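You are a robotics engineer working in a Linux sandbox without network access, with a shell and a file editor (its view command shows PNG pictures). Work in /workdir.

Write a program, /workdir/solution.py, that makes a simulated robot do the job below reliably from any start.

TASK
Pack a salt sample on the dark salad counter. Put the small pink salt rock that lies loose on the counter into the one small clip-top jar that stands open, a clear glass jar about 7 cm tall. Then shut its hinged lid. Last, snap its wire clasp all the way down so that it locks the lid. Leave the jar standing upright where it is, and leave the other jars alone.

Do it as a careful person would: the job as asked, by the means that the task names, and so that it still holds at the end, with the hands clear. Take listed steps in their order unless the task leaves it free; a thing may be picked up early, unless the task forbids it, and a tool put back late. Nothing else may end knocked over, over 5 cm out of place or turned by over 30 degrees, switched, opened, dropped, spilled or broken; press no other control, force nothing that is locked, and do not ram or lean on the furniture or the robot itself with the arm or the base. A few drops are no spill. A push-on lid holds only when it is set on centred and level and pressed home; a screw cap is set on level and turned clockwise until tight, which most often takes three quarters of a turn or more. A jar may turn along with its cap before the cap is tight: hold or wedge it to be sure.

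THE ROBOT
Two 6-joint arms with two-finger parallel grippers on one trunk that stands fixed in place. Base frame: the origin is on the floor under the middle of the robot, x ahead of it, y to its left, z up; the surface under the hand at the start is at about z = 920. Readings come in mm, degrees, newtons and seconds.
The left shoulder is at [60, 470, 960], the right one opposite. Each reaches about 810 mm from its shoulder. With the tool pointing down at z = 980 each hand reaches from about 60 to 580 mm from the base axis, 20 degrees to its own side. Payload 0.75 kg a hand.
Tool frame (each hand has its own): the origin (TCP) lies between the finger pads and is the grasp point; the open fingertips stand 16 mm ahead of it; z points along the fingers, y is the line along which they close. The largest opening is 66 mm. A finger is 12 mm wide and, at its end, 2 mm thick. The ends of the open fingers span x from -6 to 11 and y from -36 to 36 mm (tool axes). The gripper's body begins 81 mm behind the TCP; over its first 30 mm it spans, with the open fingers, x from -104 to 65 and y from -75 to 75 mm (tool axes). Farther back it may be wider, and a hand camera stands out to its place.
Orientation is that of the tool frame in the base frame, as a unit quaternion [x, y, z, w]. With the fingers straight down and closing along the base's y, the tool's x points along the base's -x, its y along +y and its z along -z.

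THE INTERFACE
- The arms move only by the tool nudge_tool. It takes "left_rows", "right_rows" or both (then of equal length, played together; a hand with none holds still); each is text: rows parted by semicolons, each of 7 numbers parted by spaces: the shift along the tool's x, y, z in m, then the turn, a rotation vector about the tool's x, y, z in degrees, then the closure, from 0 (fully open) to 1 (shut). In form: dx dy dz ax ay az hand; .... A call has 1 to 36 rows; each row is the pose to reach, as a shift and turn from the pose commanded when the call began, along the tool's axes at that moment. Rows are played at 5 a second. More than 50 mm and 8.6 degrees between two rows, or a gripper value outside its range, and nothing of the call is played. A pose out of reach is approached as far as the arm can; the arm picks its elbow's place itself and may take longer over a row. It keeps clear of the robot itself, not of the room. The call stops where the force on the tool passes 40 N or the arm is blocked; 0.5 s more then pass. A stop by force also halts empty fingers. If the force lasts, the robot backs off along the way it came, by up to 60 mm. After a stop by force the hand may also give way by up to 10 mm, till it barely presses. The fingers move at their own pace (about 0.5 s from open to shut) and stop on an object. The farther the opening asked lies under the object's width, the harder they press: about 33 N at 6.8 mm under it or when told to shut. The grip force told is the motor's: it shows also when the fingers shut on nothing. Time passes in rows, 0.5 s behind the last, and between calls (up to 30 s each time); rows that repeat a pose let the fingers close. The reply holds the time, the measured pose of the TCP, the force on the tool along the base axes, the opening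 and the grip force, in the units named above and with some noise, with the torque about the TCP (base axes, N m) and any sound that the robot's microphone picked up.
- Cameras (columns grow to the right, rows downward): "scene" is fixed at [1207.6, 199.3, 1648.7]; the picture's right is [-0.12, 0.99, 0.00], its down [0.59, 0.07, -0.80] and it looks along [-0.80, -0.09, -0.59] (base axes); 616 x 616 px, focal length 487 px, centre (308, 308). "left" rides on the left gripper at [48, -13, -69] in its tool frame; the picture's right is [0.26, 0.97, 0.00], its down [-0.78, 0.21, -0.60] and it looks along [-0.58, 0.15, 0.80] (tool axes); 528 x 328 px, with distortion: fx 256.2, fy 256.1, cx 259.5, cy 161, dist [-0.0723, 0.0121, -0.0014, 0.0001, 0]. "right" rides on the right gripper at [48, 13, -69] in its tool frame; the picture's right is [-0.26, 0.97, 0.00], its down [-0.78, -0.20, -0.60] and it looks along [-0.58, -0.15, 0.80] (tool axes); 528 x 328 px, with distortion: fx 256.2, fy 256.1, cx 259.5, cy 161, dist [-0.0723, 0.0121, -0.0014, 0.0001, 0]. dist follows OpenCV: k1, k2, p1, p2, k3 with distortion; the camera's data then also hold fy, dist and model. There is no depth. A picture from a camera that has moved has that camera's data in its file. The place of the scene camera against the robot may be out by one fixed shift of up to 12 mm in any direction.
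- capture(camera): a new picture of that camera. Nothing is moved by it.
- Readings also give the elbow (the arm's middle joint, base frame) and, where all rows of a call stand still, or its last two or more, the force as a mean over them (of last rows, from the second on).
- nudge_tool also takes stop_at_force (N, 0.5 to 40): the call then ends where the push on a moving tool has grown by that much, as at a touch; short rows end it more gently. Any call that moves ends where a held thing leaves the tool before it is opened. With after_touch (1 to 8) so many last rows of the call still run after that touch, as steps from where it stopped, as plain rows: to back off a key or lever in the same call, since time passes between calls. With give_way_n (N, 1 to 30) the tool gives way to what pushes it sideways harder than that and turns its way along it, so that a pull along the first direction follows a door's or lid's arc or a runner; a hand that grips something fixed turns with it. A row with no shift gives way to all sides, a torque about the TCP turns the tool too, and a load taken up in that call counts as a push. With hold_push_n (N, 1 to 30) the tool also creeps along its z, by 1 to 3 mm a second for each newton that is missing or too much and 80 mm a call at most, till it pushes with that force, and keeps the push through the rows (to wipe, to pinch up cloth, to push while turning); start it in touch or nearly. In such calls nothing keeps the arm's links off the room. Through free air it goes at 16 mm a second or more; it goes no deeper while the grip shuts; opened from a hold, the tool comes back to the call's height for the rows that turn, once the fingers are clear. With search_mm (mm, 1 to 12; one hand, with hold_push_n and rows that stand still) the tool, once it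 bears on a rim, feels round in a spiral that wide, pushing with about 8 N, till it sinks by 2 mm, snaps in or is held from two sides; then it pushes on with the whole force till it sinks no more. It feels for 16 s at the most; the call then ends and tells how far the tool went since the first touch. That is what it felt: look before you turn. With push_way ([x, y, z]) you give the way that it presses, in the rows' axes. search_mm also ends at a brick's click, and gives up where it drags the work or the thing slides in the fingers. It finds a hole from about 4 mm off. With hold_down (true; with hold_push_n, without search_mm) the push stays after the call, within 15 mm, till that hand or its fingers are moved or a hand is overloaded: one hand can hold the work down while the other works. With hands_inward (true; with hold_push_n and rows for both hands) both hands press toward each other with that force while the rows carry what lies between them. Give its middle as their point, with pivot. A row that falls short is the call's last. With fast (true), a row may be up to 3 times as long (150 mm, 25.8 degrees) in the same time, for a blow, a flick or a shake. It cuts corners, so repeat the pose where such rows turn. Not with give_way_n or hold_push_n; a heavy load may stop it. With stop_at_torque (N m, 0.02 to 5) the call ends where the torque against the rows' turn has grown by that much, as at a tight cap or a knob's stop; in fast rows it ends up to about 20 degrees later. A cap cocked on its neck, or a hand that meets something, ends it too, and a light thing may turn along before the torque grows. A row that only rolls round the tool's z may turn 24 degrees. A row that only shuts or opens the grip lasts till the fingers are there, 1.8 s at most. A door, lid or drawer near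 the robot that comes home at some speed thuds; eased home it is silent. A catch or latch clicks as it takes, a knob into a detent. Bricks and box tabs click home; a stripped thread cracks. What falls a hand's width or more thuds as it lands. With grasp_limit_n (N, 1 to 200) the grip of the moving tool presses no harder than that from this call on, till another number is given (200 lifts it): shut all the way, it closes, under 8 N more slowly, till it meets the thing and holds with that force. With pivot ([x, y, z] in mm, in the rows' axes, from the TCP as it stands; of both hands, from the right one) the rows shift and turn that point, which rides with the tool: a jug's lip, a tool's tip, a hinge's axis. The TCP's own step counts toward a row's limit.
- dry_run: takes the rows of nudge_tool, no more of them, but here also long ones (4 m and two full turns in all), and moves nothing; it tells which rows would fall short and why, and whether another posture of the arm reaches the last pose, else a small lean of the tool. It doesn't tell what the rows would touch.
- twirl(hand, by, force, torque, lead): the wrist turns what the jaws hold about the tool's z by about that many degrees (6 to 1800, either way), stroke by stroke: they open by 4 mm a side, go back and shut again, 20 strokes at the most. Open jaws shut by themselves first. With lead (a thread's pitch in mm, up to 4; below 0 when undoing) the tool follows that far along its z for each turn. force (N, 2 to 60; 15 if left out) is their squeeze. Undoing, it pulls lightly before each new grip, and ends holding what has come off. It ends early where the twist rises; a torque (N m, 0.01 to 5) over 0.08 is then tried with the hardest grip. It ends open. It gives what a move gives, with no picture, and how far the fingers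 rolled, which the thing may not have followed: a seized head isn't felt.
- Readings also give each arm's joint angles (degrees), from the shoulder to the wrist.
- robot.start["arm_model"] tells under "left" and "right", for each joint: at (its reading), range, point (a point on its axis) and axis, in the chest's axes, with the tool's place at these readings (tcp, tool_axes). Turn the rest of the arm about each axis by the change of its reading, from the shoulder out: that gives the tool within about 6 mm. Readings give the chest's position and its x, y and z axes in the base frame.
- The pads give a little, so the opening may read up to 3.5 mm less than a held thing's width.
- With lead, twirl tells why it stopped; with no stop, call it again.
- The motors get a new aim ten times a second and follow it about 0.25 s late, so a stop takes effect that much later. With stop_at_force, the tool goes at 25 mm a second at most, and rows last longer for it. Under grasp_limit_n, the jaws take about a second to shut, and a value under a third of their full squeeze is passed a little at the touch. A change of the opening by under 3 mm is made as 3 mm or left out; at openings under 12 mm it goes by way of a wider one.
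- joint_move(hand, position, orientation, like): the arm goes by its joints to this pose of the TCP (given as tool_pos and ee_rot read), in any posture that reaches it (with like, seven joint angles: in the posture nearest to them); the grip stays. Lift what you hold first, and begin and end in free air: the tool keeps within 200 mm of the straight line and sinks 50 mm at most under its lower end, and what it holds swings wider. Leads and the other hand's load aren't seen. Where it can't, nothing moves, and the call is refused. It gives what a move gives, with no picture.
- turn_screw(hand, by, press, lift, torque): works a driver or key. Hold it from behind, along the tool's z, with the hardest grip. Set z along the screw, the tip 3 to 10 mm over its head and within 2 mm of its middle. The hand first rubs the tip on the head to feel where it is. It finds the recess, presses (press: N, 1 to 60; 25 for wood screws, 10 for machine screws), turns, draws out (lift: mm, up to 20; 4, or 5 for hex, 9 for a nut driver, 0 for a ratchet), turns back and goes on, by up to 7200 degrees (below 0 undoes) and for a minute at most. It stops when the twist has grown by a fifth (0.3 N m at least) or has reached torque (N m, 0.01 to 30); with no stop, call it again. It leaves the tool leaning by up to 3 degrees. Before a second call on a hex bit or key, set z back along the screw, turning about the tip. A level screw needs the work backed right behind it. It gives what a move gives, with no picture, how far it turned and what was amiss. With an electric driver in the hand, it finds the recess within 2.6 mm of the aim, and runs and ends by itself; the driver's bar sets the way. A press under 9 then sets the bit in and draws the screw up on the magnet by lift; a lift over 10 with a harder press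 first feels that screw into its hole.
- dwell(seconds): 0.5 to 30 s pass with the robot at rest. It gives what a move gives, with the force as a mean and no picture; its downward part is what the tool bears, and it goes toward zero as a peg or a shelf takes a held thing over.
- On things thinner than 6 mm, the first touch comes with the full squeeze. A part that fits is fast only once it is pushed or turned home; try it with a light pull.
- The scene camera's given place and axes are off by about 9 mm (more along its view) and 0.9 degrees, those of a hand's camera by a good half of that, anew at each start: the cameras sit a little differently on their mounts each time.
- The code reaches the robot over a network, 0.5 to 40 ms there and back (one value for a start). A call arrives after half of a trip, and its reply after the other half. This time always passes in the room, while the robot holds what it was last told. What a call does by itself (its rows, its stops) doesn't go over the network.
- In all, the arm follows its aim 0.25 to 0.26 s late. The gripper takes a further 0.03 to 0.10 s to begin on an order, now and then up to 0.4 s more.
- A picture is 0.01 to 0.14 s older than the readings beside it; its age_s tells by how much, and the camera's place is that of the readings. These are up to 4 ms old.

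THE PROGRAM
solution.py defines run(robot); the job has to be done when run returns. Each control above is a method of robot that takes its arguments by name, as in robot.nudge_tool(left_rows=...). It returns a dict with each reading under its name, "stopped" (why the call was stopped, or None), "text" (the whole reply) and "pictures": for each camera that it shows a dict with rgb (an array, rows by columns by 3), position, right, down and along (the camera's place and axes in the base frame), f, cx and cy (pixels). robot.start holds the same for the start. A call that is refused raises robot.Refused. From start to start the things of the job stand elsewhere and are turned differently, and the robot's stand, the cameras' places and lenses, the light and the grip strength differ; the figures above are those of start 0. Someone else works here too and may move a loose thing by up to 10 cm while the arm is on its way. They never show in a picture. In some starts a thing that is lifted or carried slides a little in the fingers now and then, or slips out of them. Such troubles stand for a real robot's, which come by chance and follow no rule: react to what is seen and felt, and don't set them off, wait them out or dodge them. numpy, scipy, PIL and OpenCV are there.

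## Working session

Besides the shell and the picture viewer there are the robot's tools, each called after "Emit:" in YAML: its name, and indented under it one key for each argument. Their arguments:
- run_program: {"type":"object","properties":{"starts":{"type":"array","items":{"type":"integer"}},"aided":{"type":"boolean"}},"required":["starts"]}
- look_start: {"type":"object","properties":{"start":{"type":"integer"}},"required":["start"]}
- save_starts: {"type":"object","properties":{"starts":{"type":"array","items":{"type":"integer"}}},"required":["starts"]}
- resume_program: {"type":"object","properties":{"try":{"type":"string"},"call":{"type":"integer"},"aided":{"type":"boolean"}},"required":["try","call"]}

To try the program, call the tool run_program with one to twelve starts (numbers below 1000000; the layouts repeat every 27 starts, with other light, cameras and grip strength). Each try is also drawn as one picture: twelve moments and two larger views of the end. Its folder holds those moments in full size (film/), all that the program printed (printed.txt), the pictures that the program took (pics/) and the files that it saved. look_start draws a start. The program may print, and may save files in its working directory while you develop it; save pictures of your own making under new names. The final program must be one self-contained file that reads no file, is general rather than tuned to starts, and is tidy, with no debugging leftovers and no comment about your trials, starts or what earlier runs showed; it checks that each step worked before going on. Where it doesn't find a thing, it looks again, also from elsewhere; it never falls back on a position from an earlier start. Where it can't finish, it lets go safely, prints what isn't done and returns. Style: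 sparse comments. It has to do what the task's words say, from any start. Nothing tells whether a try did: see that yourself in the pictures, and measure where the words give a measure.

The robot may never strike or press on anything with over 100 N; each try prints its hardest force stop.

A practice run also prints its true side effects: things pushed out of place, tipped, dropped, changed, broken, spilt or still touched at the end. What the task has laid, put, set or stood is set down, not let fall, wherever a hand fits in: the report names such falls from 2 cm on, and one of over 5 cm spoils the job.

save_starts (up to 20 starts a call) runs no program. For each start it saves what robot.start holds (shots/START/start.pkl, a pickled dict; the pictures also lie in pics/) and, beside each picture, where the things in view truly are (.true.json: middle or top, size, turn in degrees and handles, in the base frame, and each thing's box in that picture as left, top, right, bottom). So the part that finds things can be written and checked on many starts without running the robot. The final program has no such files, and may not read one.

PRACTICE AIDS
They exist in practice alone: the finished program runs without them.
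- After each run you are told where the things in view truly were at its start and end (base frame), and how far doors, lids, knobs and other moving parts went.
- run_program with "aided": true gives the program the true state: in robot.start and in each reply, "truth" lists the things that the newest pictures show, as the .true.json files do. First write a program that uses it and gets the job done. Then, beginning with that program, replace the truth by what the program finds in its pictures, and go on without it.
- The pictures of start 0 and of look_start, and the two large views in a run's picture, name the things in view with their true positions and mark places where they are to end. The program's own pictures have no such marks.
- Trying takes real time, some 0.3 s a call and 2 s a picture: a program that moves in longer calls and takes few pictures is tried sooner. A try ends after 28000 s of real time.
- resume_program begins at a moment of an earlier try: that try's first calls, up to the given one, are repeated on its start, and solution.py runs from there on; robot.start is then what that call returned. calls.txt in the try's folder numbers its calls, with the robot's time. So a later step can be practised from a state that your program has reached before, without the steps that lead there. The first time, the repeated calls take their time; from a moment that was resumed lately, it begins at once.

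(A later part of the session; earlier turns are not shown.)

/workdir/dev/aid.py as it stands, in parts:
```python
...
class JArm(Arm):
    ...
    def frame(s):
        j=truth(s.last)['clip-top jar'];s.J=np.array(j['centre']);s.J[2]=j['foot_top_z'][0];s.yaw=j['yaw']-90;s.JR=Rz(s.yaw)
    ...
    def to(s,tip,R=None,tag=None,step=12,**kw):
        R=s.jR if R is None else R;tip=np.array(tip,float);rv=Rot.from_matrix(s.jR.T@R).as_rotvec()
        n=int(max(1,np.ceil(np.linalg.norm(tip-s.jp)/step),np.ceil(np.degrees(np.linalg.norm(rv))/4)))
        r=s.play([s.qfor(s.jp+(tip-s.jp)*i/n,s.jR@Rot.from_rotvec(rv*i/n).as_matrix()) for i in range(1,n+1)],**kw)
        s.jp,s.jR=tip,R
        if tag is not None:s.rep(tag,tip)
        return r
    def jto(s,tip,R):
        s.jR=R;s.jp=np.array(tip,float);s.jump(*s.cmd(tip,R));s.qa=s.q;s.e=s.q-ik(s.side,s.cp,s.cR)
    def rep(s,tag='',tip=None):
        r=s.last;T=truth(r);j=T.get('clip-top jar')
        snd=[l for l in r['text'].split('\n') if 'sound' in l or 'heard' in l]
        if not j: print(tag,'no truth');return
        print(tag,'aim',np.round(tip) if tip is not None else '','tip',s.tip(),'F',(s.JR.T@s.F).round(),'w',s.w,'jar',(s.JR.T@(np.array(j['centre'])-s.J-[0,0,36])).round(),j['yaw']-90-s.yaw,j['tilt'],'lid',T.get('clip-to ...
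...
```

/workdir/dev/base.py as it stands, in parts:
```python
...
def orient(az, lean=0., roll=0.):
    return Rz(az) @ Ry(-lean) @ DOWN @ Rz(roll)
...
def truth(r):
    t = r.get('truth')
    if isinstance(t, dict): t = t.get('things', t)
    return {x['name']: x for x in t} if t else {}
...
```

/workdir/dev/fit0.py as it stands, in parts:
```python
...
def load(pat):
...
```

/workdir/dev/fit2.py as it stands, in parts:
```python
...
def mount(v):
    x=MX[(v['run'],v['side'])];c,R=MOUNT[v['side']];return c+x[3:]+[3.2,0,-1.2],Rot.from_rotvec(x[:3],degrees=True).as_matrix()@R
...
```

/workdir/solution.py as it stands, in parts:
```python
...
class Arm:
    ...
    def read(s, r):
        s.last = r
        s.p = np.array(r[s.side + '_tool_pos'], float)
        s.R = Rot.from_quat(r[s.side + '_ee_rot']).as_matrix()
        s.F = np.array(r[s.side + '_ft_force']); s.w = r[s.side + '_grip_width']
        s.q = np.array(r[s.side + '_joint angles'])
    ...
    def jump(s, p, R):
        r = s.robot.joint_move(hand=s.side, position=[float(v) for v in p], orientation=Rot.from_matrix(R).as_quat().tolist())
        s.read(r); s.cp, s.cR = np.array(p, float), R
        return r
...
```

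```bash
mkdir -p /workdir/dev/src && cd /workdir
cat > dev/src/1_geometry.py <<'E'
"""Put the salt rock into the open clip-top jar, shut its lid and snap its clasp.

Lengths are in mm and angles in degrees. A pose is (midpoint of the fingertips, tool axes).
The jar's frame stands at its foot, with x toward the clasp.
"""
from functools import cached_property
from itertools import product

import cv2
import numpy as np
from scipy.ndimage import map_coordinates
from scipy.spatial.transform import Rotation

UP = np.array([0., 0., 1.])
MIRROR = np.array([1., -1., 1.])

UPPER_ARM, FOREARM, HAND, CRANK = 305.9, 300., 199.7, 11.23
TIP = np.array([2.4, 0., 16.])
WIDE = 66.1
FINGER_EDGES = np.array([
    [[-2.78, 33.29, 15.17], [-21.45, 38.27, -38.47]],
    [[1.18, 35.04, -1.63], [-12.79, 38.69, -41.55]],
    [[1.09, 35.14, -1.65], [9.17, 39.26, -42.91]],
    [[7.02, 33.51, 17.39], [17.21, 39.04, -35.89]],
    [[6.07, 34.90, 20.16], [17.10, 55.80, -31.86]],
    [[-2.13, 33.09, 15.62], [6.97, 33.24, 15.96]]])

COUNTER = 920.
ROCK_RADIUS = 14.
JAR_RADIUS, MOUTH_RADIUS, JAR_HEIGHT = 34., 29.5, 72.
JAR_MIDDLE = np.array([0., 0., 55.])
LID_PIVOT, LID_OPEN, LID_RADIUS, LID_TOP = np.array([-36., 0., 74.]), 125., 31., 82.
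CLASP_PIVOT, CLASP_OPEN, CLASP_LENGTH, CLASP_WIDTH = np.array([37.3, 0., 46.]), 100., 33., 20.


class Failure(Exception):
    pass


def rx(angle):
    c, s = np.cos(np.radians(angle)), np.sin(np.radians(angle))
    return np.array([[1, 0, 0], [0, c, -s], [0, s, c]])


def ry(angle):
    c, s = np.cos(np.radians(angle)), np.sin(np.radians(angle))
    return np.array([[c, 0, s], [0, 1, 0], [-s, 0, c]])


def rz(angle):
    c, s = np.cos(np.radians(angle)), np.sin(np.radians(angle))
    return np.array([[c, -s, 0], [s, c, 0], [0, 0, 1]])


def from_rotvec(vector):
    return Rotation.from_rotvec(vector, degrees=True).as_matrix()


def to_rotvec(axes):
    return Rotation.from_matrix(axes).as_rotvec(degrees=True)


def norm(vectors):
    return np.linalg.norm(vectors, axis=-1)


def heading(vector):
    return np.degrees(np.arctan2(vector[1], vector[0]))


def wrap(angle):
    return (angle + 180) % 360 - 180


def grid(*ranges):
    return np.stack(np.meshgrid(*ranges), -1).reshape(-1, len(ranges)).astype(float)


def jacobian(function, x, step=1e-3):
    base = function(x)
    return base, np.stack([(function(x + d * step) - base) / step for d in np.eye(len(x))], -1)


def pointing(azimuth, lean, roll=0.):
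    """Tool axes with the fingers down and leaning toward the azimuth."""
    return rz(azimuth) @ ry(180 - lean) @ rz(roll)


def lean_of(axes):
    return np.degrees(np.arccos(np.clip(-axes[2, 2], -1, 1)))


def on_lid(angle, along, out):
    return LID_PIVOT + ry(-angle) @ [along, 0, out]


def on_clasp(angle, along, out):
    return CLASP_PIVOT + ry(angle) @ [out, 0, along]


E
cat > dev/src/2_vision.py <<'E'
BOTTOM, GASKET, NECK, HINGE, LID_WIRE, CLASP = range(6)
SHAPE = dict(br=29.2, bz=1.8, nr=32.1, nz=64.1, gr=29.9, gz=0., gx=36.3, lr=32., lz=3., hy=7.9, hx=-36., hz=74.,
             ky=4., kx=75., kz=4., cy=9., c0=.4, c1=26.3, c1x=2.2, c2=34., c2x=-1.5, c2y=5.1, c3=30., c3x=9., c3y=5.)
BINS = 12


def ring(centre, radius, count):
    angle = np.arange(count) * 2 * np.pi / count
    c, s, zero = np.cos(angle), np.sin(angle), np.zeros(count)
    return np.stack([centre + radius * np.c_[c, s, zero], np.c_[-s, c, zero]], 1)


def line(a, b, spacing=3.):
    span = np.subtract(b, a)
    count = max(1, round(norm(span) / spacing))
    points = a + span * (np.arange(count)[:, None] + .5) / count
    return np.stack([points, np.tile(span / norm(span), (count, 1))], 1)


def loop(*corners):
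    """A wire through the corners and back through their mirror images."""
    path = np.vstack([corners, corners[::-1] * MIRROR])
    return np.vstack([line(a, b, 2.2) for a, b in zip(path, path[1:])])


def placed(curve, origin, axes):
    return curve @ axes.T + [origin, np.zeros(3)]


def jar_outline(lid, clasp):
    """Points and tangents along the jar's rings and wires, and the part that each is on."""
    g = SHAPE
    parts = {
        BOTTOM: ring([0, 0, g['bz']], g['br'], 36),
        NECK: ring([0, 0, g['nz']], g['nr'], 44),
        HINGE: loop([-31.3, g['hy'], g['nz']], [g['hx'], g['hy'], g['hz']]),
        CLASP: placed(np.vstack([loop([g['c0'], g['cy'], 2], [g['c1x'], g['cy'], g['c1']], [g['c2x'], g['c2y'], g['c2']]),
                                 loop([g['c1x'], g['cy'], g['c1']], [g['c3x'], g['c3y'], g['c3']])]), CLASP_PIVOT, ry(clasp))}
    if lid:
        parts[GASKET] = placed(ring([g['gx'], 0, g['gz']], g['gr'], 48), LID_PIVOT, ry(-lid))
    else:
        wire = np.vstack([ring([g['gx'], 0, g['lz']], g['lr'], 44), loop([68, g['ky'], g['lz']], [g['kx'], g['ky'], g['kz']])])
        parts[LID_WIRE] = placed(wire, LID_PIVOT, np.eye(3))
    return np.vstack(list(parts.values())), np.repeat(list(parts), [len(p) for p in parts.values()])


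def ridges(image, sigma):
    """Strength of bright lines for each direction that they may run in."""
    blurred = cv2.GaussianBlur(image, (0, 0), sigma)
    xx, xy, yy = (cv2.Sobel(blurred, -1, a, b) * (-sigma * sigma / 4) for a, b in ((2, 0), (1, 1), (0, 2)))
    angle = (np.arange(BINS, dtype=np.float32) * np.float32(np.pi / BINS))[:, None, None]
    c, s = np.cos(angle), np.sin(angle)
    return xx * s * s - 2 * xy * s * c + yy * c * c


def edges(image, sigma):
    """Strength of colour edges for each direction that they may run in."""
    blurred = cv2.GaussianBlur(image, (0, 0), sigma)
    dx, dy = cv2.Sobel(blurred, -1, 1, 0), cv2.Sobel(blurred, -1, 0, 1)
    angles = np.arange(BINS, dtype=np.float32) * np.float32(np.pi / BINS)
    return np.stack([norm(dy * np.cos(a) - dx * np.sin(a)) for a in angles])


def directed(strength):
    return np.maximum(strength - .7 * abs(np.roll(strength, BINS // 2, 0)), 0)


def spread(maps, sigma, grow=1):
    flat = maps.reshape(-1, *maps.shape[-2:])
    kernel = np.ones((grow, grow), np.uint8)
    return np.stack([cv2.GaussianBlur(cv2.dilate(m, kernel), (0, 0), sigma) for m in flat]).reshape(maps.shape)


MODE = 'B'
class View:
    """A picture with the place and axes of its camera."""

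    def __init__(self, picture, place=None, axes=None):
        self.rgb = np.asarray(picture['rgb'], np.float32)
        self.focal = np.array([picture['f'], picture.get('fy', picture['f'])])
        self.centre = np.array([picture['cx'], picture['cy']])
        self.dist = np.array(picture.get('dist', np.zeros(5)), float)
        self.place = np.array(picture['position'], float) if place is None else place
        self.axes = np.c_[picture['right'], picture['down'], picture['along']] if axes is None else axes
        self.clear = np.pad(np.ones(np.subtract(self.rgb.shape[:2], 6), np.uint8), 3)

    def project(self, points):
        local = (points - self.place) @ self.axes
        flat = np.clip(local[..., :2] / np.maximum(local[..., 2:], 1), -1.6, 1.6)
        if self.dist.any():
            k1, k2, p1, p2, k3 = self.dist
            x, y = flat[..., 0], flat[..., 1]
            r = x * x + y * y
            gain = 1 + r * (k1 + r * (k2 + r * k3)) + 2 * p1 * y + 2 * p2 * x
            flat = np.stack([x * gain + p2 * r, y * gain + p1 * r], -1)
        return flat * self.focal + self.centre

    def on_plane(self, pixel, height):
        flat = ((pixel - self.centre) / self.focal).reshape(1, 1, 2)
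        ray = self.axes @ np.r_[cv2.undistortPoints(flat, np.eye(3), self.dist).ravel(), 1]
        return self.place + ray * (height - self.place[2]) / min(ray[2], -1e-3)

    def index(self, pixels):
        rows, columns = self.clear.shape
        whole = np.rint(pixels).astype(int)
        return np.clip(whole[..., 1], 0, rows - 1), np.clip(whole[..., 0], 0, columns - 1)

    def sees(self, points):
        return self.clear[self.index(self.project(points))] > 0

    def trace(self, points, tangents):
        """Pixels of a curve and the direction in which it runs there, in bins."""
        pixels = self.project(points)
        step = self.project(points + tangents) - pixels
        return pixels, np.arctan2(step[..., 1], step[..., 0]) * (BINS / np.pi)

    def sample(self, maps, layer, points, tangents):
        pixels, way = self.trace(points, tangents)
        return maps[(layer, np.rint(way).astype(int) % BINS, *self.index(pixels))]

    def snap(self, maps, layer, curve, window):
        """The strongest response across a curve: its pixels, the normals, and its strength."""
        pixels, way = self.trace(curve[:, 0], curve[:, 1])
        normal = np.c_[-np.sin(way * np.pi / BINS), np.cos(way * np.pi / BINS)]
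        offsets = np.arange(-window, window + .01, .25)
        tried = pixels + offsets[:, None, None] * normal
        where = np.broadcast_arrays(layer, np.rint(way) % BINS, tried[..., 1], tried[..., 0])
        profile = cv2.GaussianBlur(map_coordinates(maps, where, order=1), (1, 9), 0)
        best = profile.argmax(0)
        inside = (best > 0) & (best < len(offsets) - 1)
        return pixels + offsets[best, None] * normal, normal, profile.max(0) * inside

    def align(self, maps, layer, curve_at, x, prior, slack, windows):
        """Fit the parameters of a curve to the picture; returns them and their covariance."""
        for window in windows:
            found, normal, strength = self.snap(maps, layer, curve_at(x), window)
            for _ in range(3):
                miss, slope = jacobian(lambda v: ((self.project(curve_at(v)[:, 0]) - found) * normal).sum(1), x)
                scale = max(.6, window / 4)
                weight = strength ** 2 / (scale ** 2 + miss ** 2) / 4
                information = slope.T * weight @ slope + np.diag(slack ** -2.)
                x = x - np.linalg.solve(information, slope.T @ (weight * miss) + (x - prior) / slack ** 2)
        return x, np.linalg.inv(information)

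    @cached_property
    def lines(self):
        """Layer 0 answers to the pale rims of glass and gasket, layer 1 to bright or dark wire."""
        green = np.log(self.rgb[..., 1] + 40)
        purple = np.log(self.rgb[..., ::2].mean(2) + 60)
        rim = directed(ridges(green, 2. if self.dist.any() else 1.4))
        if MODE == 'A':
            wire = directed(np.maximum(abs(ridges(green, 1.2)), abs(ridges(purple, 1.2))))
        elif MODE == 'B':
            wire = spread(np.maximum(directed(ridges(green, 1.2)), directed(ridges(-purple, 1.2))), .7)
        elif MODE == 'C':
            wire = directed(spread(edges(np.dstack([green, purple]), .6), 1.3)) / 8
        elif MODE == 'D':
            wire = spread(np.maximum(.5 * directed(ridges(green, 1.2)), 1.3 * directed(ridges(-purple, 1.2))), .7)
        elif MODE == 'E':
            wire = spread(.6 * directed(ridges(green, 1.)) + 1.3 * directed(ridges(-purple, 1.)), .8)
        maps = np.stack([rim, wire])
        return maps / (maps + .05) * self.clear

    @cached_property
    def broad_lines(self):
        return spread(self.lines, 1.5 if self.dist.any() else .8, 3)


def finger_outline(opening):
    curve = np.vstack([line(a, b) for a, b in FINGER_EDGES + [0, (opening - WIDE) / 2, 0]])
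    return np.vstack([curve, curve * MIRROR])


def locate_camera(pictures, place, axes):
    """Where a hand camera truly sits, from the edges of the open fingers in its pictures."""
    view = View(pictures[0], place, axes)
    strength = np.mean([np.sqrt(edges(np.sqrt(View(p).rgb + 5), .8)) for p in pictures], 0) ** 2
    maps = (strength / (strength + 5) * view.clear)[None]
    curve = finger_outline(WIDE)
    shifts = grid(*[np.arange(-18, 18.1, 1.5)] * 3)
    score = view.sample(spread(maps, 2.5), 0, curve[:, 0] - shifts[:, None], curve[:, 1]).sum(1)

    def curve_at(x):
        turn = from_rotvec(x[3:]).T
        return placed(curve, place - turn @ (place + x[:3]), turn)

    x, _ = view.align(maps, 0, curve_at, np.r_[shifts[score.argmax()], 0, 0, 0], np.zeros(6),
                      np.array([7, 7, 7, .6, .6, .6]), (8, 4, 3, 2.5))
    return place + x[:3], from_rotvec(x[3:]) @ axes


def jar_candidates(view, feet, yaws, lid, clasp, count):
    """The distinct places and turns (x, y, z, yaw) at which the jar's outline fits best."""
    curve, part = jar_outline(lid, clasp)
    layer = (part >= NECK).astype(int)

    def scores(spots, yaw, use):
        turned = curve[use] @ rz(yaw).T
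        return np.concatenate([
            view.sample(view.broad_lines, layer[use], some[:, None] + turned[:, 0], turned[:, 1]).mean(1)
            for some in np.array_split(spots, len(spots) // 4000 + 1)])

    feet = feet[view.sees(feet + JAR_MIDDLE) | view.sees(feet)]
    rings = np.flatnonzero(np.isin(part, (BOTTOM, NECK)))[::2]
    feet = feet[np.argsort(-scores(feet, 0, rings))[:40000 // len(yaws)]]
    score = np.concatenate([scores(feet, yaw, slice(None)) for yaw in yaws])
    poses = np.c_[np.tile(feet, (len(yaws), 1)), np.repeat(yaws, len(feet))]
    found = []
    while len(found) < count and score.max(initial=0) > 0:
        best = poses[score.argmax()]
        found.append(best)
        score[(norm(poses[:, :2] - best[:2]) < 12) & (abs(wrap(poses[:, 3] - best[3])) < 25)] = 0
    return found


class JarFit:
    """The jar in one view; pose holds its middle, its tilts about x and y, and its yaw."""

    def __init__(self, view, guess, lid, clasp, slack, windows):
        self.view, self.lid, self.clasp = view, lid, clasp
        curve, part = jar_outline(lid, clasp)
        start = np.r_[guess[:3] + JAR_MIDDLE, 0, 0, guess[3]]
        self.pose, self.covariance = view.align(view.lines, part >= NECK, lambda x: self.put(curve, x),
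                                                start, start, np.array(slack, float), windows)
        self.score = self.support(lid, clasp)

    @staticmethod
    def put(curve, pose):
        axes = from_rotvec([pose[3], pose[4], 0]) @ rz(pose[5])
        return placed(curve, pose[:3] - axes @ JAR_MIDDLE, axes)

    def support(self, lid, clasp, parts=range(6)):
        """Mean response along the visible stretch of these parts."""
        curve, part = jar_outline(lid, clasp)
        use = np.isin(part, parts)
        curve = self.put(curve[use], self.pose)
        response = self.view.sample(self.view.lines, (part[use] >= NECK).astype(int), curve[:, 0], curve[:, 1])
        return response.sum() / max(self.view.sees(curve[:, 0]).sum(), .7 * len(curve))


def find_rocks(view, counter):
    """Pale, compact blobs of the rock's size on a darker ground, as (merit, place), best first."""
    height = counter + ROCK_RADIUS
    green = cv2.GaussianBlur(np.log(view.rgb[..., 1] + 25), (0, 0), .8)
    found = []
    for level in np.arange(4., 5.55, .08):
        count, labels, boxes, centres = cv2.connectedComponentsWithStats((green > level).astype(np.uint8))
        for label in np.flatnonzero((boxes[:, 4] > 40) & (boxes[:, 4] < 8000)):
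            place = view.on_plane(centres[label], height)
            local = (place - view.place) @ view.axes
            radius = ROCK_RADIUS * view.focal[0] / local[2] * np.sqrt(norm(local) / local[2])
            left, top, width, tall, area = boxes[label]
            size = np.sqrt(area / np.pi) / radius
            if not .65 < size < 1.25 or not (150 < place[0] < 950 and abs(place[1]) < 950):
                continue
            pad = int(radius * .7) + 4
            window = np.s_[max(top - pad, 0):top + tall + pad, max(left - pad, 0):left + width + pad]
            blob = (labels[window] == label).astype(np.uint8)
            outside = cv2.distanceTransform(1 - blob, cv2.DIST_L2, 5)
            if not view.clear[window][outside < 2].all():
                continue
            roundness = cv2.distanceTransform(blob, cv2.DIST_L2, 5).max() / np.sqrt(area / np.pi)
            ground = green[window][(outside > 2.5) & (outside < pad)]
            contrast = np.median(green[window][blob > 0]) - np.percentile(ground, 90)
            if roundness > .7 and contrast > .2 and level > np.percentile(ground, 90) + .25 * contrast:
                merit = min(contrast, .8) + min(roundness, .85) - 2 * abs(size - .95) - ground.std()
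                found.append((merit, place, size, roundness, contrast, ground.std()))
    rocks = []
    for rock in found:
        if all(norm(rock[1] - other[1]) > 20 for other in rocks):
            rocks.append(rock)
    return sorted(rocks, key=lambda rock: -rock[0])


E
cat > dev/t_scene.py <<'E'
import glob,pickle,json,time,sys
for f in sorted(glob.glob('/workdir/dev/src/[12]_*.py')):exec(open(f).read())
np.set_printoptions(precision=2,suppress=True,linewidth=200)
if len(sys.argv)>1:MODE=sys.argv[1]
for s in sorted(int(p.split('/')[-1]) for p in glob.glob('/workdir/shots/*')):
    r=pickle.load(open(f'/workdir/shots/{s}/start.pkl','rb'));T={t['name']:t for t in json.load(open(f'/workdir/shots/{s}/pics/000_scene.true.json'))['things']}
    v=View(r['pictures']['scene']);t=time.time();j=T['clip-top jar']
    C=jar_candidates(v,grid(np.arange(200,850,3),np.arange(-800,800,3),[COUNTER]),np.arange(0,360,8),LID_OPEN,CLASP_OPEN,8)
    F=sorted([JarFit(v,c,LID_OPEN,CLASP_OPEN,[20,20,5,1,1,20],(3,2)) for c in C],key=lambda f:-f.score);f=F[0]
    o=[g.score for g in F if norm(g.pose[:2]-f.pose[:2])>15 or abs(wrap(g.pose[5]-f.pose[5]))>20]
    R=find_rocks(v,COUNTER);d=[norm(k[1][:2]-T['small pink salt rock']['centre'][:2]) for k in R]
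    print(s,'%.1fs'%(time.time()-t),(f.pose[:2]-j['centre'][:2]).round(),'%.0f %.2f/%.2f'%(wrap(f.pose[5]-j['yaw']+90),f.score,max(o+[0])),'rock',*['%.0f %s'%(e,np.r_[k[0],k[2:]]) for e,k in zip(d,R[:2])])
E
python dev/t_scene.py
```

```text
0 1.4s [16. -6.] 1 0.65/0.46 rock 22 [1.46 1.01 0.88 1.28 0.06]
1 1.3s [-1. 27.] -0 0.66/0.38 rock 40 [1.24 0.89 0.77 0.94 0.2 ]
2 1.3s [ -2. -14.] -0 0.65/0.40 rock 12 [1.39 0.95 0.83 1.1  0.22]
3 1.4s [-50. -38.] -0 0.46/0.37 rock 60 [1.13 0.9  0.71 0.6  0.08]
4 1.3s [-7. 27.] -1 0.59/0.39 rock 28 [1.45 0.94 0.9  0.98 0.18]
5 1.2s [ 1. 18.] -0 0.65/0.41 rock 32 [1.46 0.96 0.86 1.11 0.16]
6 1.2s [-9. 25.] -0 0.67/0.46 rock 26 [1.51 0.94 0.85 1.19 0.12] 525 [0.76 0.79 0.8  0.58 0.29]
7 1.1s [-14.  -1.] -0 0.63/0.36 rock 16 [1.4  1.   0.84 1.19 0.14]
8 1.3s [-4. -0.] -1 0.68/0.43 rock 8 [1.29 0.9  0.82 0.77 0.19] 607 [1.07 0.94 0.72 0.67 0.29]
9 1.3s [-14.   1.] -1 0.61/0.36 rock 9 [1.5  0.95 0.85 0.95 0.15] 742 [0.68 0.82 0.84 0.35 0.27]
10 1.3s [-7.  2.] 1 0.64/0.41 rock 6 [1.5  0.97 0.85 1.26 0.1 ] 682 [0.92 0.99 0.71 0.44 0.15]
11 1.2s [11.  4.] 1 0.74/0.49 rock 9 [1.2  0.87 0.81 0.94 0.25]
12 1.3s [3. 8.] 0 0.62/0.42 rock 10 [1.26 0.89 0.81 0.72 0.16] 709 [0.53 0.8  0.71 0.22 0.1 ]
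13 1.3s [-16. -26.] 0 0.59/0.39 rock 23 [1.37 0.89 0.86 1.09 0.15] 766 [0.77 0.8  0.8  0.49 0.22]
14 1.3s [  6. -11.] 1 0.63/0.38 rock 9 [1.42 0.99 0.83 0.87 0.13]
15 1.1s [-1.  9.] 1 0.69/0.40 rock 9 [1.35 0.89 0.86 1.16 0.19]
16 1.2s [1. 5.] 1 0.60/0.31 rock 8 [1.37 0.99 0.88 1.05 0.19] 660 [0.71 0.79 0.85 0.47 0.29]
17 1.2s [-2. 27.] -1 0.64/0.46 rock 32 [1.35 1.02 0.84 1.08 0.15]
18 1.3s [ 2. -1.] -0 0.60/0.40 rock 6 [1.26 0.99 0.85 0.99 0.31] 672 [0.75 0.83 0.7  0.56 0.26]
19 1.2s [-8.  5.] -1 0.66/0.40 rock 9 [1.47 0.97 0.83 1.32 0.12] 757 [0.61 0.78 0.81 0.44 0.3 ]
20 1.2s [ 2. 10.] -0 0.63/0.42 rock 6 [1.45 0.91 0.9  0.97 0.12] 189 [0.31 1.22 0.73 0.5  0.36]
21 1.3s [-8.  9.] -1 0.66/0.43 rock 18 [1.05 0.99 0.84 0.46 0.17] 654 [0.96 0.89 0.82 0.47 0.21]
22 1.2s [-10.  -2.] -1 0.58/0.40 rock 17 [1.38 0.9  0.89 0.81 0.18]
23 1.1s [-23. -19.] 1 0.60/0.37 rock 28 [1.44 0.98 0.87 1.09 0.15]
24 1.2s [ -5. -24.] -0 0.59/0.42 rock 20 [1.53 0.97 0.89 1.15 0.07]
25 1.2s [7. 5.] 1 0.69/0.42 rock 13 [1.53 0.95 0.91 1.28 0.12]
26 1.3s [-28. -13.] 1 0.62/0.42 rock 34 [1.36 0.92 0.87 0.71 0.14] 834 [0.92 1.06 0.83 0.53 0.22]
27 1.3s [-10.   8.] -0 0.68/0.46 rock 8 [1.45 0.92 0.88 1.18 0.15]
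28 1.2s [ -1. -11.] -1 0.63/0.33 rock 12 [1.25 0.89 0.78 0.98 0.21]
30 1.3s [-13. -17.] 0 0.61/0.45 rock 18 [1.26 1.06 0.88 0.72 0.09] 396 [0.52 1.1  0.8  0.28 0.27]
31 1.2s [-16.  11.] -0 0.63/0.45 rock 22 [1.39 0.97 0.86 0.92 0.23] 338 [0.73 0.88 0.77 0.21 0.11]
32 1.3s [-36.  -5.] 0 0.64/0.47 rock 33 [0.95 0.77 0.77 0.76 0.21]
33 1.3s [19.  5.] 1 0.54/0.37 rock 18 [1.19 0.84 0.8  0.97 0.19]
34 1.3s [2. 2.] -1 0.70/0.45 rock 9 [1.45 0.95 0.84 1.   0.18]
35 1.4s [-6. 25.] -0 0.68/0.36 rock 23 [1.46 0.92 0.9  1.03 0.12] 573 [0.77 0.79 0.7  0.69 0.3 ]
36 1.3s [9. 5.] 1 0.64/0.44 rock 15 [1.42 0.9  0.86 1.01 0.13] 863 [0.68 0.81 0.78 0.41 0.24]
37 1.2s [-1.  3.] -1 0.64/0.39 rock 4 [1.38 0.89 0.87 0.88 0.15]
38 1.2s [-5.  0.] 1 0.74/0.46 rock 4 [1.26 0.89 0.82 0.96 0.24]
39 1.3s [-14.   3.] 0 0.66/0.35 rock 12 [1.48 0.94 0.87 0.95 0.14]
40 1.3s [ -2. -12.] 0 0.61/0.37 rock 10 [1.46 0.98 0.88 1.01 0.14] 652 [0.57 0.8  0.84 0.28 0.25]
41 1.2s [ 9. 14.] 0 0.66/0.42 rock 16 [1.37 0.99 0.85 0.75 0.15] 503 [0.82 0.71 0.85 1.   0.34]
42 1.1s [-31.  -4.] 2 0.69/0.47 rock 38 [1.38 0.95 0.83 0.77 0.2 ]
43 1.3s [  3. -21.] 0 0.64/0.37 rock 23 [1.5  0.97 0.91 1.13 0.11] 309 [0.59 1.09 0.72 0.28 0.13]
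44 1.3s [-7. 20.] -1 0.58/0.41 rock 31 [1.3  1.09 0.86 0.97 0.07] 626 [0.49 0.85 0.74 0.24 0.29]
45 1.2s [16.  9.] 0 0.65/0.40 rock 20 [1.23 0.99 0.81 0.87 0.3 ] 612 [1.04 0.99 0.73 0.66 0.26]
46 1.2s [19.  2.] -0 0.61/0.38 rock 18 [1.38 1.04 0.89 1.01 0.09] 676 [1.   0.89 0.89 0.52 0.24]
47 1.1s [-10. -40.] -1 0.54/0.38 rock 38 [1.49 0.96 0.85 1.01 0.15]
```

```bash
cd /workdir && cat > dev/src/3_belief.py <<'E'
class Linkage:
    """The kinematics of one arm, with its six joints counted the same way on either side."""

    def __init__(self, side):
        self.side = side
        self.hand = 1 if side == 'left' else -1
        self.shoulder = np.array([60., 470. * self.hand, 960.])
        self.slots = np.arange(6) + (0 if side == 'left' else 6)

    def chain(self, q):
        """Elbow, wrist and tool axes."""
        waist = rz(q[0])
        elbow = self.shoulder + waist @ ry(q[1] + CRANK)[:, 2] * UPPER_ARM
        forearm = waist @ ry(q[1] + q[2])
        return elbow, elbow + forearm[:, 2] * FOREARM, forearm @ rz(q[3]) @ ry(q[4]) @ rz(q[5])

    def forward(self, q):
        _, wrist, axes = self.chain(q)
        return wrist + axes @ (TIP + HAND * UP), axes

    def inverse(self, tip, axes):
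        wrist = tip - axes @ (TIP + HAND * UP) - self.shoulder
        span = norm(wrist)
        if not 50 < span < UPPER_ARM + FOREARM:
            return None
        bend = np.degrees(np.arccos((span ** 2 - UPPER_ARM ** 2 - FOREARM ** 2) / (2 * UPPER_ARM * FOREARM)))
        upper = np.degrees(np.arccos(wrist[2] / span) - np.arcsin(FOREARM * np.sin(np.radians(bend)) / span))
        rest = (rz(heading(wrist)) @ ry(upper + bend)).T @ axes
        return np.array([heading(wrist), upper - CRANK, bend + CRANK, heading(rest[:2, 2]),
                         np.degrees(np.arccos(np.clip(rest[2, 2], -1, 1))), heading([-rest[2, 0], rest[2, 1]])])


class Belief:
    """A Kalman filter over the arms' joint offsets and the places of the jar and the rock."""

    JAR, ROCK = np.arange(12, 16), np.arange(16, 19)

    def __init__(self, arms):
        self.mean = np.zeros(19)
        self.cov = np.zeros((19, 19))
        for arm in arms:
            q = arm.inverse(arm.shoulder + [380, 0, 25], pointing(0, 15))
            slope = jacobian(lambda v: arm.forward(v)[0], q)[1] / np.array([[5.], [4.], [3.]])
            information = slope.T @ slope + np.diag(np.array([1.5, 1.2, 1.2, 3, 3, 3.5]) ** -2)
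            self.cov[np.ix_(arm.slots, arm.slots)] = np.linalg.inv(information)
        self.assume(self.JAR[2:3], [COUNTER], [10])

    @property
    def foot(self):
        return self.mean[self.JAR[:3]]

    @property
    def yaw(self):
        return self.mean[self.JAR[3]]

    @property
    def rock(self):
        return self.mean[self.ROCK] + self.foot * UP

    def spread_of(self, slots):
        return np.sqrt(self.cov[slots, slots])

    def assume(self, slots, values, spreads):
        self.mean[slots] = values
        self.cov[slots] = self.cov[:, slots] = 0
        self.cov[slots, slots] = np.square(spreads)

    def expect_jar(self, place, yaw, doubt):
        self.assume(self.JAR[[0, 1, 3]], [place[0], place[1], yaw], [doubt] * 3)

    def expect_rock(self, place, doubt):
        self.assume(self.ROCK, [place[0], place[1], ROCK_RADIUS], [doubt, doubt, 2.5])

    def update(self, misfit, noise, gate):
        """Take in a measurement unless it is more than gate standard deviations off."""
        x = self.mean
        for _ in range(3):
            miss, slope = jacobian(misfit, x)
            miss = miss + slope @ (self.mean - x)
            weight = np.linalg.inv(slope @ self.cov @ slope.T + noise)
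            gain = self.cov @ slope.T @ weight
            x = self.mean - gain @ miss
        self.last = miss, np.sqrt(miss @ weight @ miss)  #DBG
        if miss @ weight @ miss > gate ** 2:
            return False
        self.mean, self.cov = x, self.cov - gain @ slope @ self.cov
        self.cov = (self.cov + self.cov.T) / 2
        return True

    def see_jar(self, arm, fit, gate):
        view = fit.view
        middle = (fit.pose[:3] - view.place) @ view.axes
        upright = view.axes.T @ from_rotvec([*fit.pose[3:5], 0]) @ rz(fit.pose[5])

        def misfit(x):
            place, axes = arm.camera(arm.reading + x[arm.slots])
            jar = x[self.JAR]
            return np.r_[place + axes @ middle - jar[:3] - JAR_MIDDLE, to_rotvec(axes @ upright @ rz(-jar[3]))]

        sight = (fit.pose[:3] - view.place) * .008
        noise = 2 * fit.covariance + np.diag(np.square([.7, .7, .7, .6, .6, .7]))
        noise[:3, :3] += np.outer(sight, sight)
        return self.update(misfit, noise, gate)

    def see_rock(self, arm, view, place, gate):
        ray = (place - view.place) @ view.axes

        def misfit(x):
            camera, axes = arm.camera(arm.reading + x[arm.slots])
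            local = (x[self.ROCK] + x[self.JAR[2]] * UP - camera) @ axes
            return local[:2] - ray[:2] * local[2] / ray[2]

        return self.update(misfit, np.eye(2) * 1.6 ** 2, gate)


E
cat > dev/t_hand.py <<'E'
import glob,pickle,json,time,sys,os
for f in sorted(glob.glob('/workdir/dev/src/[123]_*.py')):exec(open(f).read())
np.set_printoptions(precision=2,suppress=True,linewidth=200)
class A(Linkage):
    def camera(s,q):
        p,R=s.forward(q);return p+R@(s.mount[0]-TIP),R@s.mount[1]
MX=pickle.load(open('/workdir/dev/finger.pkl','rb'))
cache={}
def go(verbose):
  INN=[];SC=[];BAD=0
  for f in sorted(glob.glob('/workdir/runs/004_*/log.pkl')):
    L=pickle.load(open(f,'rb'));st0=L[0][2];T=st0['truth'];T=T['things'] if isinstance(T,dict) else T;j=[t for t in T if t['name']=='clip-top jar'][0]
    for side in('left','right'):
        arms=[A('left'),A('right')];a=arms[side=='right'];B=Belief(arms);V=[]
        for tag,cam,r in L:
            if tag=='state':st=r
            if tag=='look' and cam==side:V.append((st,r['pictures'][cam]))
        if not V:continue
        c=View(st0['pictures'][side]);R=Rotation.from_quat(st0[side+'_ee_rot']).as_matrix()
        if (f,side) not in cache:cache[f,side]=locate_camera([st0['pictures'][side],V[0][1]],R.T@(c.place-st0[side+'_tool_pos']),R.T@c.axes)
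        a.mount=cache[f,side]
        B.expect_jar(np.array(j['centre'])+[20,-20,0],j['yaw']-87,40);o=''
        for k,(st,pic) in enumerate(V):
            R=Rotation.from_quat(st[side+'_ee_rot']).as_matrix();a.reading=a.inverse(st[side+'_tool_pos']+R@TIP,R)
            v=View(pic,*a.camera(a.reading+B.mean[a.slots]));rng=75 if k==0 else 24;d=B.foot+JAR_MIDDLE-v.place
            feet=B.foot+grid(np.arange(-rng,rng+1,3),np.arange(-rng,rng+1,3),[-16,-8,0,8,16])@np.array([[1,0,0],[0,1,0],d/d[2]])
            C=jar_candidates(v,feet,B.yaw+np.arange(-12,13,4),LID_OPEN,CLASP_OPEN,3)
            F=max([JarFit(v,c,LID_OPEN,CLASP_OPEN,[15,15,15,3,3,10],(8,5,3,2)) for c in C],key=lambda f:f.score)
            ok=B.see_jar(a,F,6);o+=' %.2f/%.1f'%(F.score,B.last[1]);SC.append(F.score);BAD+=not ok
            if k>=3:INN.append(B.last[0])
        if verbose:print(f.split('/')[-2][4:],side[0],(a.mount[0]-MX[2][side][0]-MX[1][f.split('/')[-2],side][3:]-[3.2,0,-1.2]).round(1),o,(B.foot-j['centre']+[0,0,36]).round(1))
  print(MODE,np.sqrt(np.mean(np.square(INN),0)),np.median(np.abs(INN),0)*1.5,np.percentile(SC,[0,10,50]),BAD)
for i,MODE in enumerate(sys.argv[1]):go(i==0)
E
time python dev/t_hand.py BACDE
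```

```text
start0 l [ 0.1  0.3 -0.1]  0.64/0.8 0.64/1.7 0.52/0.9 0.63/1.4 0.65/1.5 0.56/0.8 0.52/0.5 0.57/0.9 [-6.  -0.2  6. ]
start1 l [ 0.  -0.2 -0.1]  0.67/1.0 0.65/0.4 0.64/0.4 0.65/0.4 0.43/1.1 0.47/0.8 0.64/0.4 0.65/0.6 [-3.1  0.4  1.7]
start1 r [ 0.   0.1 -0.2]  0.60/1.5 0.61/1.5 0.62/0.8 0.64/1.6 0.63/1.0 0.56/1.1 0.59/1.2 0.61/0.8 [-2.5 -2.1  1. ]
start10 l [ 0.1 -0.2 -0.1]  0.67/1.4 0.66/1.2 0.70/0.7 0.61/0.6 0.65/0.3 0.70/0.9 0.62/0.5 0.64/0.6 [ 0.8  2.5 -1.2]
start10 r [-0.2  0.2 -0. ]  0.64/2.7 0.65/1.7 0.67/0.9 0.51/0.6 0.60/0.5 0.66/0.5 0.61/0.5 0.66/0.8 [-9.   2.4  2.3]
start11 l [ 0.1  0.1 -0. ]  0.54/1.6 0.52/2.0 0.54/0.6 0.61/2.5 0.49/1.5 0.61/0.6 0.62/0.6 0.61/1.1 [-7.6  0.   3.2]
start11 r [ 0.  0. -0.]  0.58/1.0 0.65/0.8 0.64/1.8 0.69/0.8 0.59/0.8 0.60/0.7 0.62/1.1 0.63/1.2 [ 5.3 -0.9  3.1]
start2 l [-0.  -0.2  0. ]  0.65/0.9 0.65/0.7 0.68/0.7 0.65/0.6 0.65/0.4 0.66/0.4 0.62/0.6 0.64/0.7 [ 3.1  0.7 -1.6]
start2 r [ 0. -0.  0.]  0.67/1.2 0.67/1.5 0.68/0.8 0.71/0.5 0.64/0.8 0.70/1.0 0.71/0.8 0.59/0.6 [-2.5 -1.3  1.5]
start23 l [ 0.1  0.1 -0. ]  0.56/1.6 0.57/1.1 0.62/0.6 0.56/0.8 0.65/0.6 0.51/0.9 0.62/0.5 0.57/0.8 [ 6.7  1.5 -1.4]
start23 r [-0.   0.1  0. ]  0.66/1.7 0.60/1.2 0.47/0.9 0.65/0.9 0.58/0.5 0.59/1.2 0.60/1.3 0.64/0.5 [-0.1 -0.6  1.5]
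start7 l [-0.   0.  -0.2]  0.62/1.5 0.56/0.8 0.63/1.0 0.60/1.5 0.62/1.1 0.61/1.3 0.61/1.1 0.50/0.8 [ 1.2  1.3 -1.3]
start7 r [-0.  -0.  -0.2]  0.65/1.7 0.62/0.6 0.62/0.8 0.46/1.5 0.64/0.3 0.60/0.6 0.41/1.5 0.67/0.7 [ 0.9 -2.6  3.3]
start9 l [ 0.1 -0.1 -0.1]  0.66/1.2 0.65/0.9 0.65/0.5 0.69/1.1 0.65/0.6 0.68/0.5 0.68/0.8 0.69/0.7 [ 2.8  1.5 -2.1]
start9 r [-0.   0.2 -0.2]  0.68/2.7 0.58/1.4 0.67/1.5 0.65/0.8 0.67/0.4 0.62/0.6 0.62/1.1 0.66/0.7 [-11.1   0.1   3.1]
B [0.49 0.52 0.97 0.27 0.37 0.33] [0.38 0.36 0.82 0.24 0.29 0.29] [0.41 0.54 0.63] 0
A [0.6  0.52 1.21 0.27 0.35 0.37] [0.53 0.37 0.98 0.23 0.28 0.31] [0.41 0.53 0.63] 0
C [0.89 0.76 1.46 0.37 0.48 0.8 ] [0.69 0.62 0.8  0.35 0.39 0.71] [0.43 0.56 0.66] 0
D [0.56 0.58 1.02 0.27 0.34 0.29] [0.44 0.52 0.82 0.25 0.28 0.26] [0.4  0.5  0.59] 0
E [0.54 0.53 0.95 0.25 0.34 0.28] [0.37 0.48 0.74 0.23 0.27 0.29] [0.4  0.5  0.59] 0
real	4m8.390s
user	3m54.287s
sys	0m14.215s
```

```bash
cd /workdir
cat > /tmp/run.py <<'E'
def run(robot):
    a=JArm(robot,'right',405)
    az=a.az(a.J)-a.yaw
    a.jto([0,0,170],orient(az,5))
    for lean,roll,w in((0,0,0),(0,0,22),(0,0,30),(0,0,38),(0,0,46),(0,90,30),(30,0,30)):
        R=orient(az if lean==0 else 90,lean,roll);z=R[:,2];m=np.array([0,0,72.])
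        a.to(m-z*25,R,g=1-w/66.1,hold=2);d=min(72,80-w*1.2+10)
        a.to(m+z*d,step=5,hold=2);a.rep('%d %d w%d d%d'%(lean,roll,w,d))
        if w==30:snap(robot,'scene')
        a.to(m-z*25);a.frame()
E
cat dev/base.py dev/aid.py /tmp/run.py > solution.py; python dev/mock.py 11
```

```text
mock ok
```

Emit:
run_program:
  starts: [11]
  aided: true

```text
start 11: the program ran to its end; ended at 65 s after 25 calls; force stops 1, the hardest at 40 N; side effects: none; picture: runs/022_start11/film.png
truly, at the start (base frame, mm): small pink salt rock middle [484.0, 48.0, 937.0], turned 178.0 degrees; clip-top jar middle [405.0, -100.0, 958.0], turned 84.0 degrees; clip-top jar lid middle [344.0, -94.0, 1023.0], turned to 125.0 degrees (shut 0.0, open 125.0); clip-top jar clasp middle [462.0, -105.0, 960.0], turned to 100.0 degrees (shut 0.0, open 100.0); clump of cucumber slices middle [505.0, -502.0, 1023.0], turned -162.0 degrees; big cork lid middle [521.0, -550.0, 1131.0], turned 84.0 degrees; clump of cucumber slices middle [529.0, -501.0, 985.0], turned 171.0 degrees; clump of cucumber slices middle [554.0, -513.0, 1023.0], turned 138.0 degrees
truly, at the end (base frame, mm): small pink salt rock middle [484.0, 48.0, 937.0], turned 178.0 degrees; clip-top jar middle [407.0, -100.0, 958.0], turned 86.0 degrees; clip-top jar lid middle [346.0, -95.0, 1023.0], turned to 125.0 degrees (shut 0.0, open 125.0); clip-top jar clasp middle [464.0, -104.0, 960.0], turned to 100.0 degrees (shut 0.0, open 100.0); kombucha bottle middle [515.0, -107.0, 662.0], turned -77.0 degrees
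truly, parts that move: clip-top jar lid turns from 0 (shut) to 125 (open) degrees: 125 at the start, 125 to 125 on the way, 125 at the end; clip-top jar clasp turns from 0 (shut) to 100 (open) degrees: 100 at the start, 100 to 100 on the way, 100 at the end
0 0 w0 d72 aim  tip [ 2.   2.4 28.1] F [ 8. 10. 37.] w 0.0 jar [1. 1. 0.] 1.0 0 lid 125.0 clasp 100.0 
STOP t: 16.6
left_tool_pos: [300.5, 470.6, 1177.8]
left_ee_rot: [0.0, 1.0, 0.002, -0.004]
left_ft_force: [0.4, 0.8, 1.5]
left_ft_torque: [-0.1, -0.1, -0.08]
left_grip_width: 66.0
left_gripper_force: 0.1
le
0 0 w22 d63 aim  tip [ 2.5  2.6 44.5] F [1. 1. 2.] w 19.6 jar [1. 0. 0.] 1.0 0 lid 125.0 clasp 100.0 stopped in row 19 (right hand): the force on the tool passed its limit at 40 N (the readings are from after the stop); the commanded pose is now the measured one
0 0 w30 d54 aim  tip [ 2.3  1.3 60.8] F [6. 9. 7.] w 29.9 jar [0. 0. 0.] 0.0 0 lid 125.0 clasp 100.0 
0 0 w38 d44 aim  tip [ 3.   1.1 71.9] F [2. 2. 1.] w 38.1 jar [0. 0. 0.] 0.0 0 lid 125.0 clasp 100.0 
0 0 w46 d34 aim  tip [ 2.   0.9 79.8] F [18. 22.  8.] w 46.0 jar [0. 0. 0.] 0.0 0 lid 125.0 clasp 100.0 
0 90 w30 d54 aim  tip [ 1.8  0.9 64.9] F [3. 5. 6.] w 29.9 jar [0. 0. 0.] 0.0 0 lid 125.0 clasp 100.0 
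30 0 w30 d54 aim  tip [ 0.5 29.6 73.8] F [-5. -5.  5.] w 29.9 jar [-0.  1.  1.] 0.0 1 lid 125.0 clasp 100.0
```

```bash
cd /workdir && cat > /tmp/run.py <<'E'
def run(robot):
    a=JArm(robot,'right',405)
    az=a.az(a.J)-a.yaw
    a.jto([0,0,170],orient(az,5))
    for lean,roll,w,d in((0,0,10,48),(0,0,22,38),(0,0,30,32),(0,0,38,24),(0,0,44,18),(0,90,30,32),(0,18,30,32),(30,0,30,26)):
        R=orient(az if lean==0 else 90,lean,roll);z=R[:,2];m=np.array([0,0,72.])
        a.to(m-z*25,R,g=1-w/66.1,hold=2)
        a.to(m+z*d,step=5,hold=2);a.rep('%d %d w%d d%d'%(lean,roll,w,d))
        a.to(m-z*25);a.frame()
    a.to([20,20,150],orient(60,30),g=0)
    k=a.JR.T@(np.array(truth(robot.start)['small pink salt rock']['centre'])-a.J);R=orient(a.az(a.J+a.JR@k)-a.yaw,33)
    a.to(k+[0,0,90],R);a.to(k-R[:,2]*30);a.to(k+R[:,2]*3,hold=2,tag='at');a.go(g=1,hold=3);a.to(k+[0,0,130],tag='up');snap(robot,'right')
    a.to([0,0,140],orient(az,8),tag='over');snap(robot,'right');a.to([0,0,80],orient(az,0),hold=2,tag='in');snap(robot,'right');print(truth(a.last)['small pink salt rock'])
    a.go(g=.4,hold=3);a.rep('drop');a.to([0,0,150],orient(az,10),g=0);snap(robot,'right');snap(robot,'scene');print(truth(a.last)['small pink salt rock'])
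E
cat dev/base.py dev/aid.py /tmp/run.py > solution.py; python dev/mock.py 11
```

```text
Traceback (most recent call last):
  File "/workdir/dev/mock.py", line 21, in <module>
    with contextlib.redirect_stdout(io.StringIO()):ns['run'](M(int(sys.argv[1])))
                                                   ~~~~~~~~~^^^^^^^^^^^^^^^^^^^^^
  File "<string>", line 144, in run
  File "<string>", line 120, in to
  File "<string>", line 102, in qfor
AssertionError: [ 63.1 155.4 105. ]
```

Emit:
run_program:
  starts: [11]
  aided: true

```text
start 11: the program crashed; ended at 65 s after 26 calls; force stops 0; side effects: none; picture: runs/023_start11/film.png
truly, at the start (base frame, mm): small pink salt rock middle [484.0, 48.0, 937.0], turned 178.0 degrees; clip-top jar middle [405.0, -100.0, 958.0], turned 84.0 degrees; clip-top jar lid middle [344.0, -94.0, 1023.0], turned to 125.0 degrees (shut 0.0, open 125.0); clip-top jar clasp middle [462.0, -105.0, 960.0], turned to 100.0 degrees (shut 0.0, open 100.0); clump of cucumber slices middle [505.0, -502.0, 1023.0], turned -162.0 degrees; big cork lid middle [521.0, -550.0, 1131.0], turned 84.0 degrees; clump of cucumber slices middle [529.0, -501.0, 985.0], turned 171.0 degrees; clump of cucumber slices middle [554.0, -513.0, 1023.0], turned 138.0 degrees
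truly, at the end (base frame, mm): small pink salt rock middle [484.0, 48.0, 937.0], turned 178.0 degrees; clip-top jar middle [407.0, -106.0, 958.0], turned 81.0 degrees; clip-top jar lid middle [347.0, -96.0, 1023.0], turned to 125.0 degrees (shut 0.0, open 125.0); clip-top jar clasp middle [464.0, -115.0, 960.0], turned to 100.0 degrees (shut 0.0, open 100.0)
truly, parts that move: clip-top jar lid turns from 0 (shut) to 125 (open) degrees: 125 at the start, 125 to 125 on the way, 125 at the end; clip-top jar clasp turns from 0 (shut) to 100 (open) degrees: 100 at the start, 100 to 100 on the way, 100 at the end
0 0 w10 d48 aim  tip [ 1.   1.3 36.6] F [10. 14. 20.] w 9.0 jar [0. 0. 0.] 1.0 0 lid 125.0 clasp 100.0 
0 0 w22 d38 aim  tip [ 0.6  1.1 45.8] F [13. 16. 15.] w 21.3 jar [0. 0. 0.] 0.0 0 lid 125.0 clasp 100.0 
0 0 w30 d32 aim  tip [ 2.1  1.1 52.4] F [13. 19. 14.] w 29.5 jar [1. 0. 0.] 0.0 0 lid 125.0 clasp 100.0 
0 0 w38 d24 aim  tip [ 1.5  0.3 59.7] F [15. 21. 12.] w 37.6 jar [ 0. -1.  0.] 1.0 0 lid 125.0 clasp 100.0 
0 0 w44 d18 aim  tip [ 1.   0.6 65.4] F [12. 16.  9.] w 43.6 jar [0. 0. 0.] 0.0 0 lid 125.0 clasp 100.0 
0 90 w30 d32 aim  tip [ 2.   1.2 53.9] F [14. 18. 15.] w 29.3 jar [ 0. -1.  0.] -1.0 0 lid 125.0 clasp 100.0 
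0 18 w30 d32 aim  tip [ 1.2  2.1 53.4] F [13. 19. 14.] w 29.7 jar [0. 0. 0.] 1.0 0 lid 125.0 clasp 100.0 
30 0 w30 d26 aim  tip [ 1.1 13.  56.4] F [ 4.  1. 12.] w 29.3 jar [1. 0. 0.] 1.0 0 lid 125.0 clasp 100.0 
Traceback (most recent call last):
  File "solution.py", line 144, in run
    a.to(k+[0,0,90],R);a.to(k-R[:,2]*30);a.to(k+R[:,2]*3,hold=2,tag='at');a.go(g=1,hold=3);a.to(k+[0,0,130],tag='up');snap(robot,'right')
    ~~~~^^^^^^^^^^^^^^
  File "solution.py", line 120, in to
    r=s.play([s.qfor(s.jp+(tip-s.jp)*i/n,s.jR@Rot.from_rotvec(rv*i/n).as_matrix()) for i in range(1,n+1)],**kw)
              ~~~~~~^^^^^^^^^^^^^^^^^^^^^^^^^^^^^^^^^^^^^^^^^^^^^^^^^^^^^^^^^^^^^^
  File "solution.py", line 102, in qfor
    R=s.JR@R;q=ik(s.side,s.J+s.JR@np.array(tip,float)-R@TIP,R);assert q is not None,tip
                                                                      ^^^^^^^^^^^^^
AssertionError: [ 52.  164.1 105. ]
```

```bash
cd /workdir
python - <<'E'
s=open('/tmp/run.py').read()
a=s.index("    for lean,roll");b=s.index("    a.to([20,20,150]")
s=s[:a]+s[b:]
open('/tmp/run.py','w').write(s.replace(",33)",",44)").replace("k+R[:,2]*3,","k+R[:,2]*4,"))
E
cat dev/base.py dev/aid.py /tmp/run.py > solution.py; python dev/mock.py 11
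```

```text
mock ok
```

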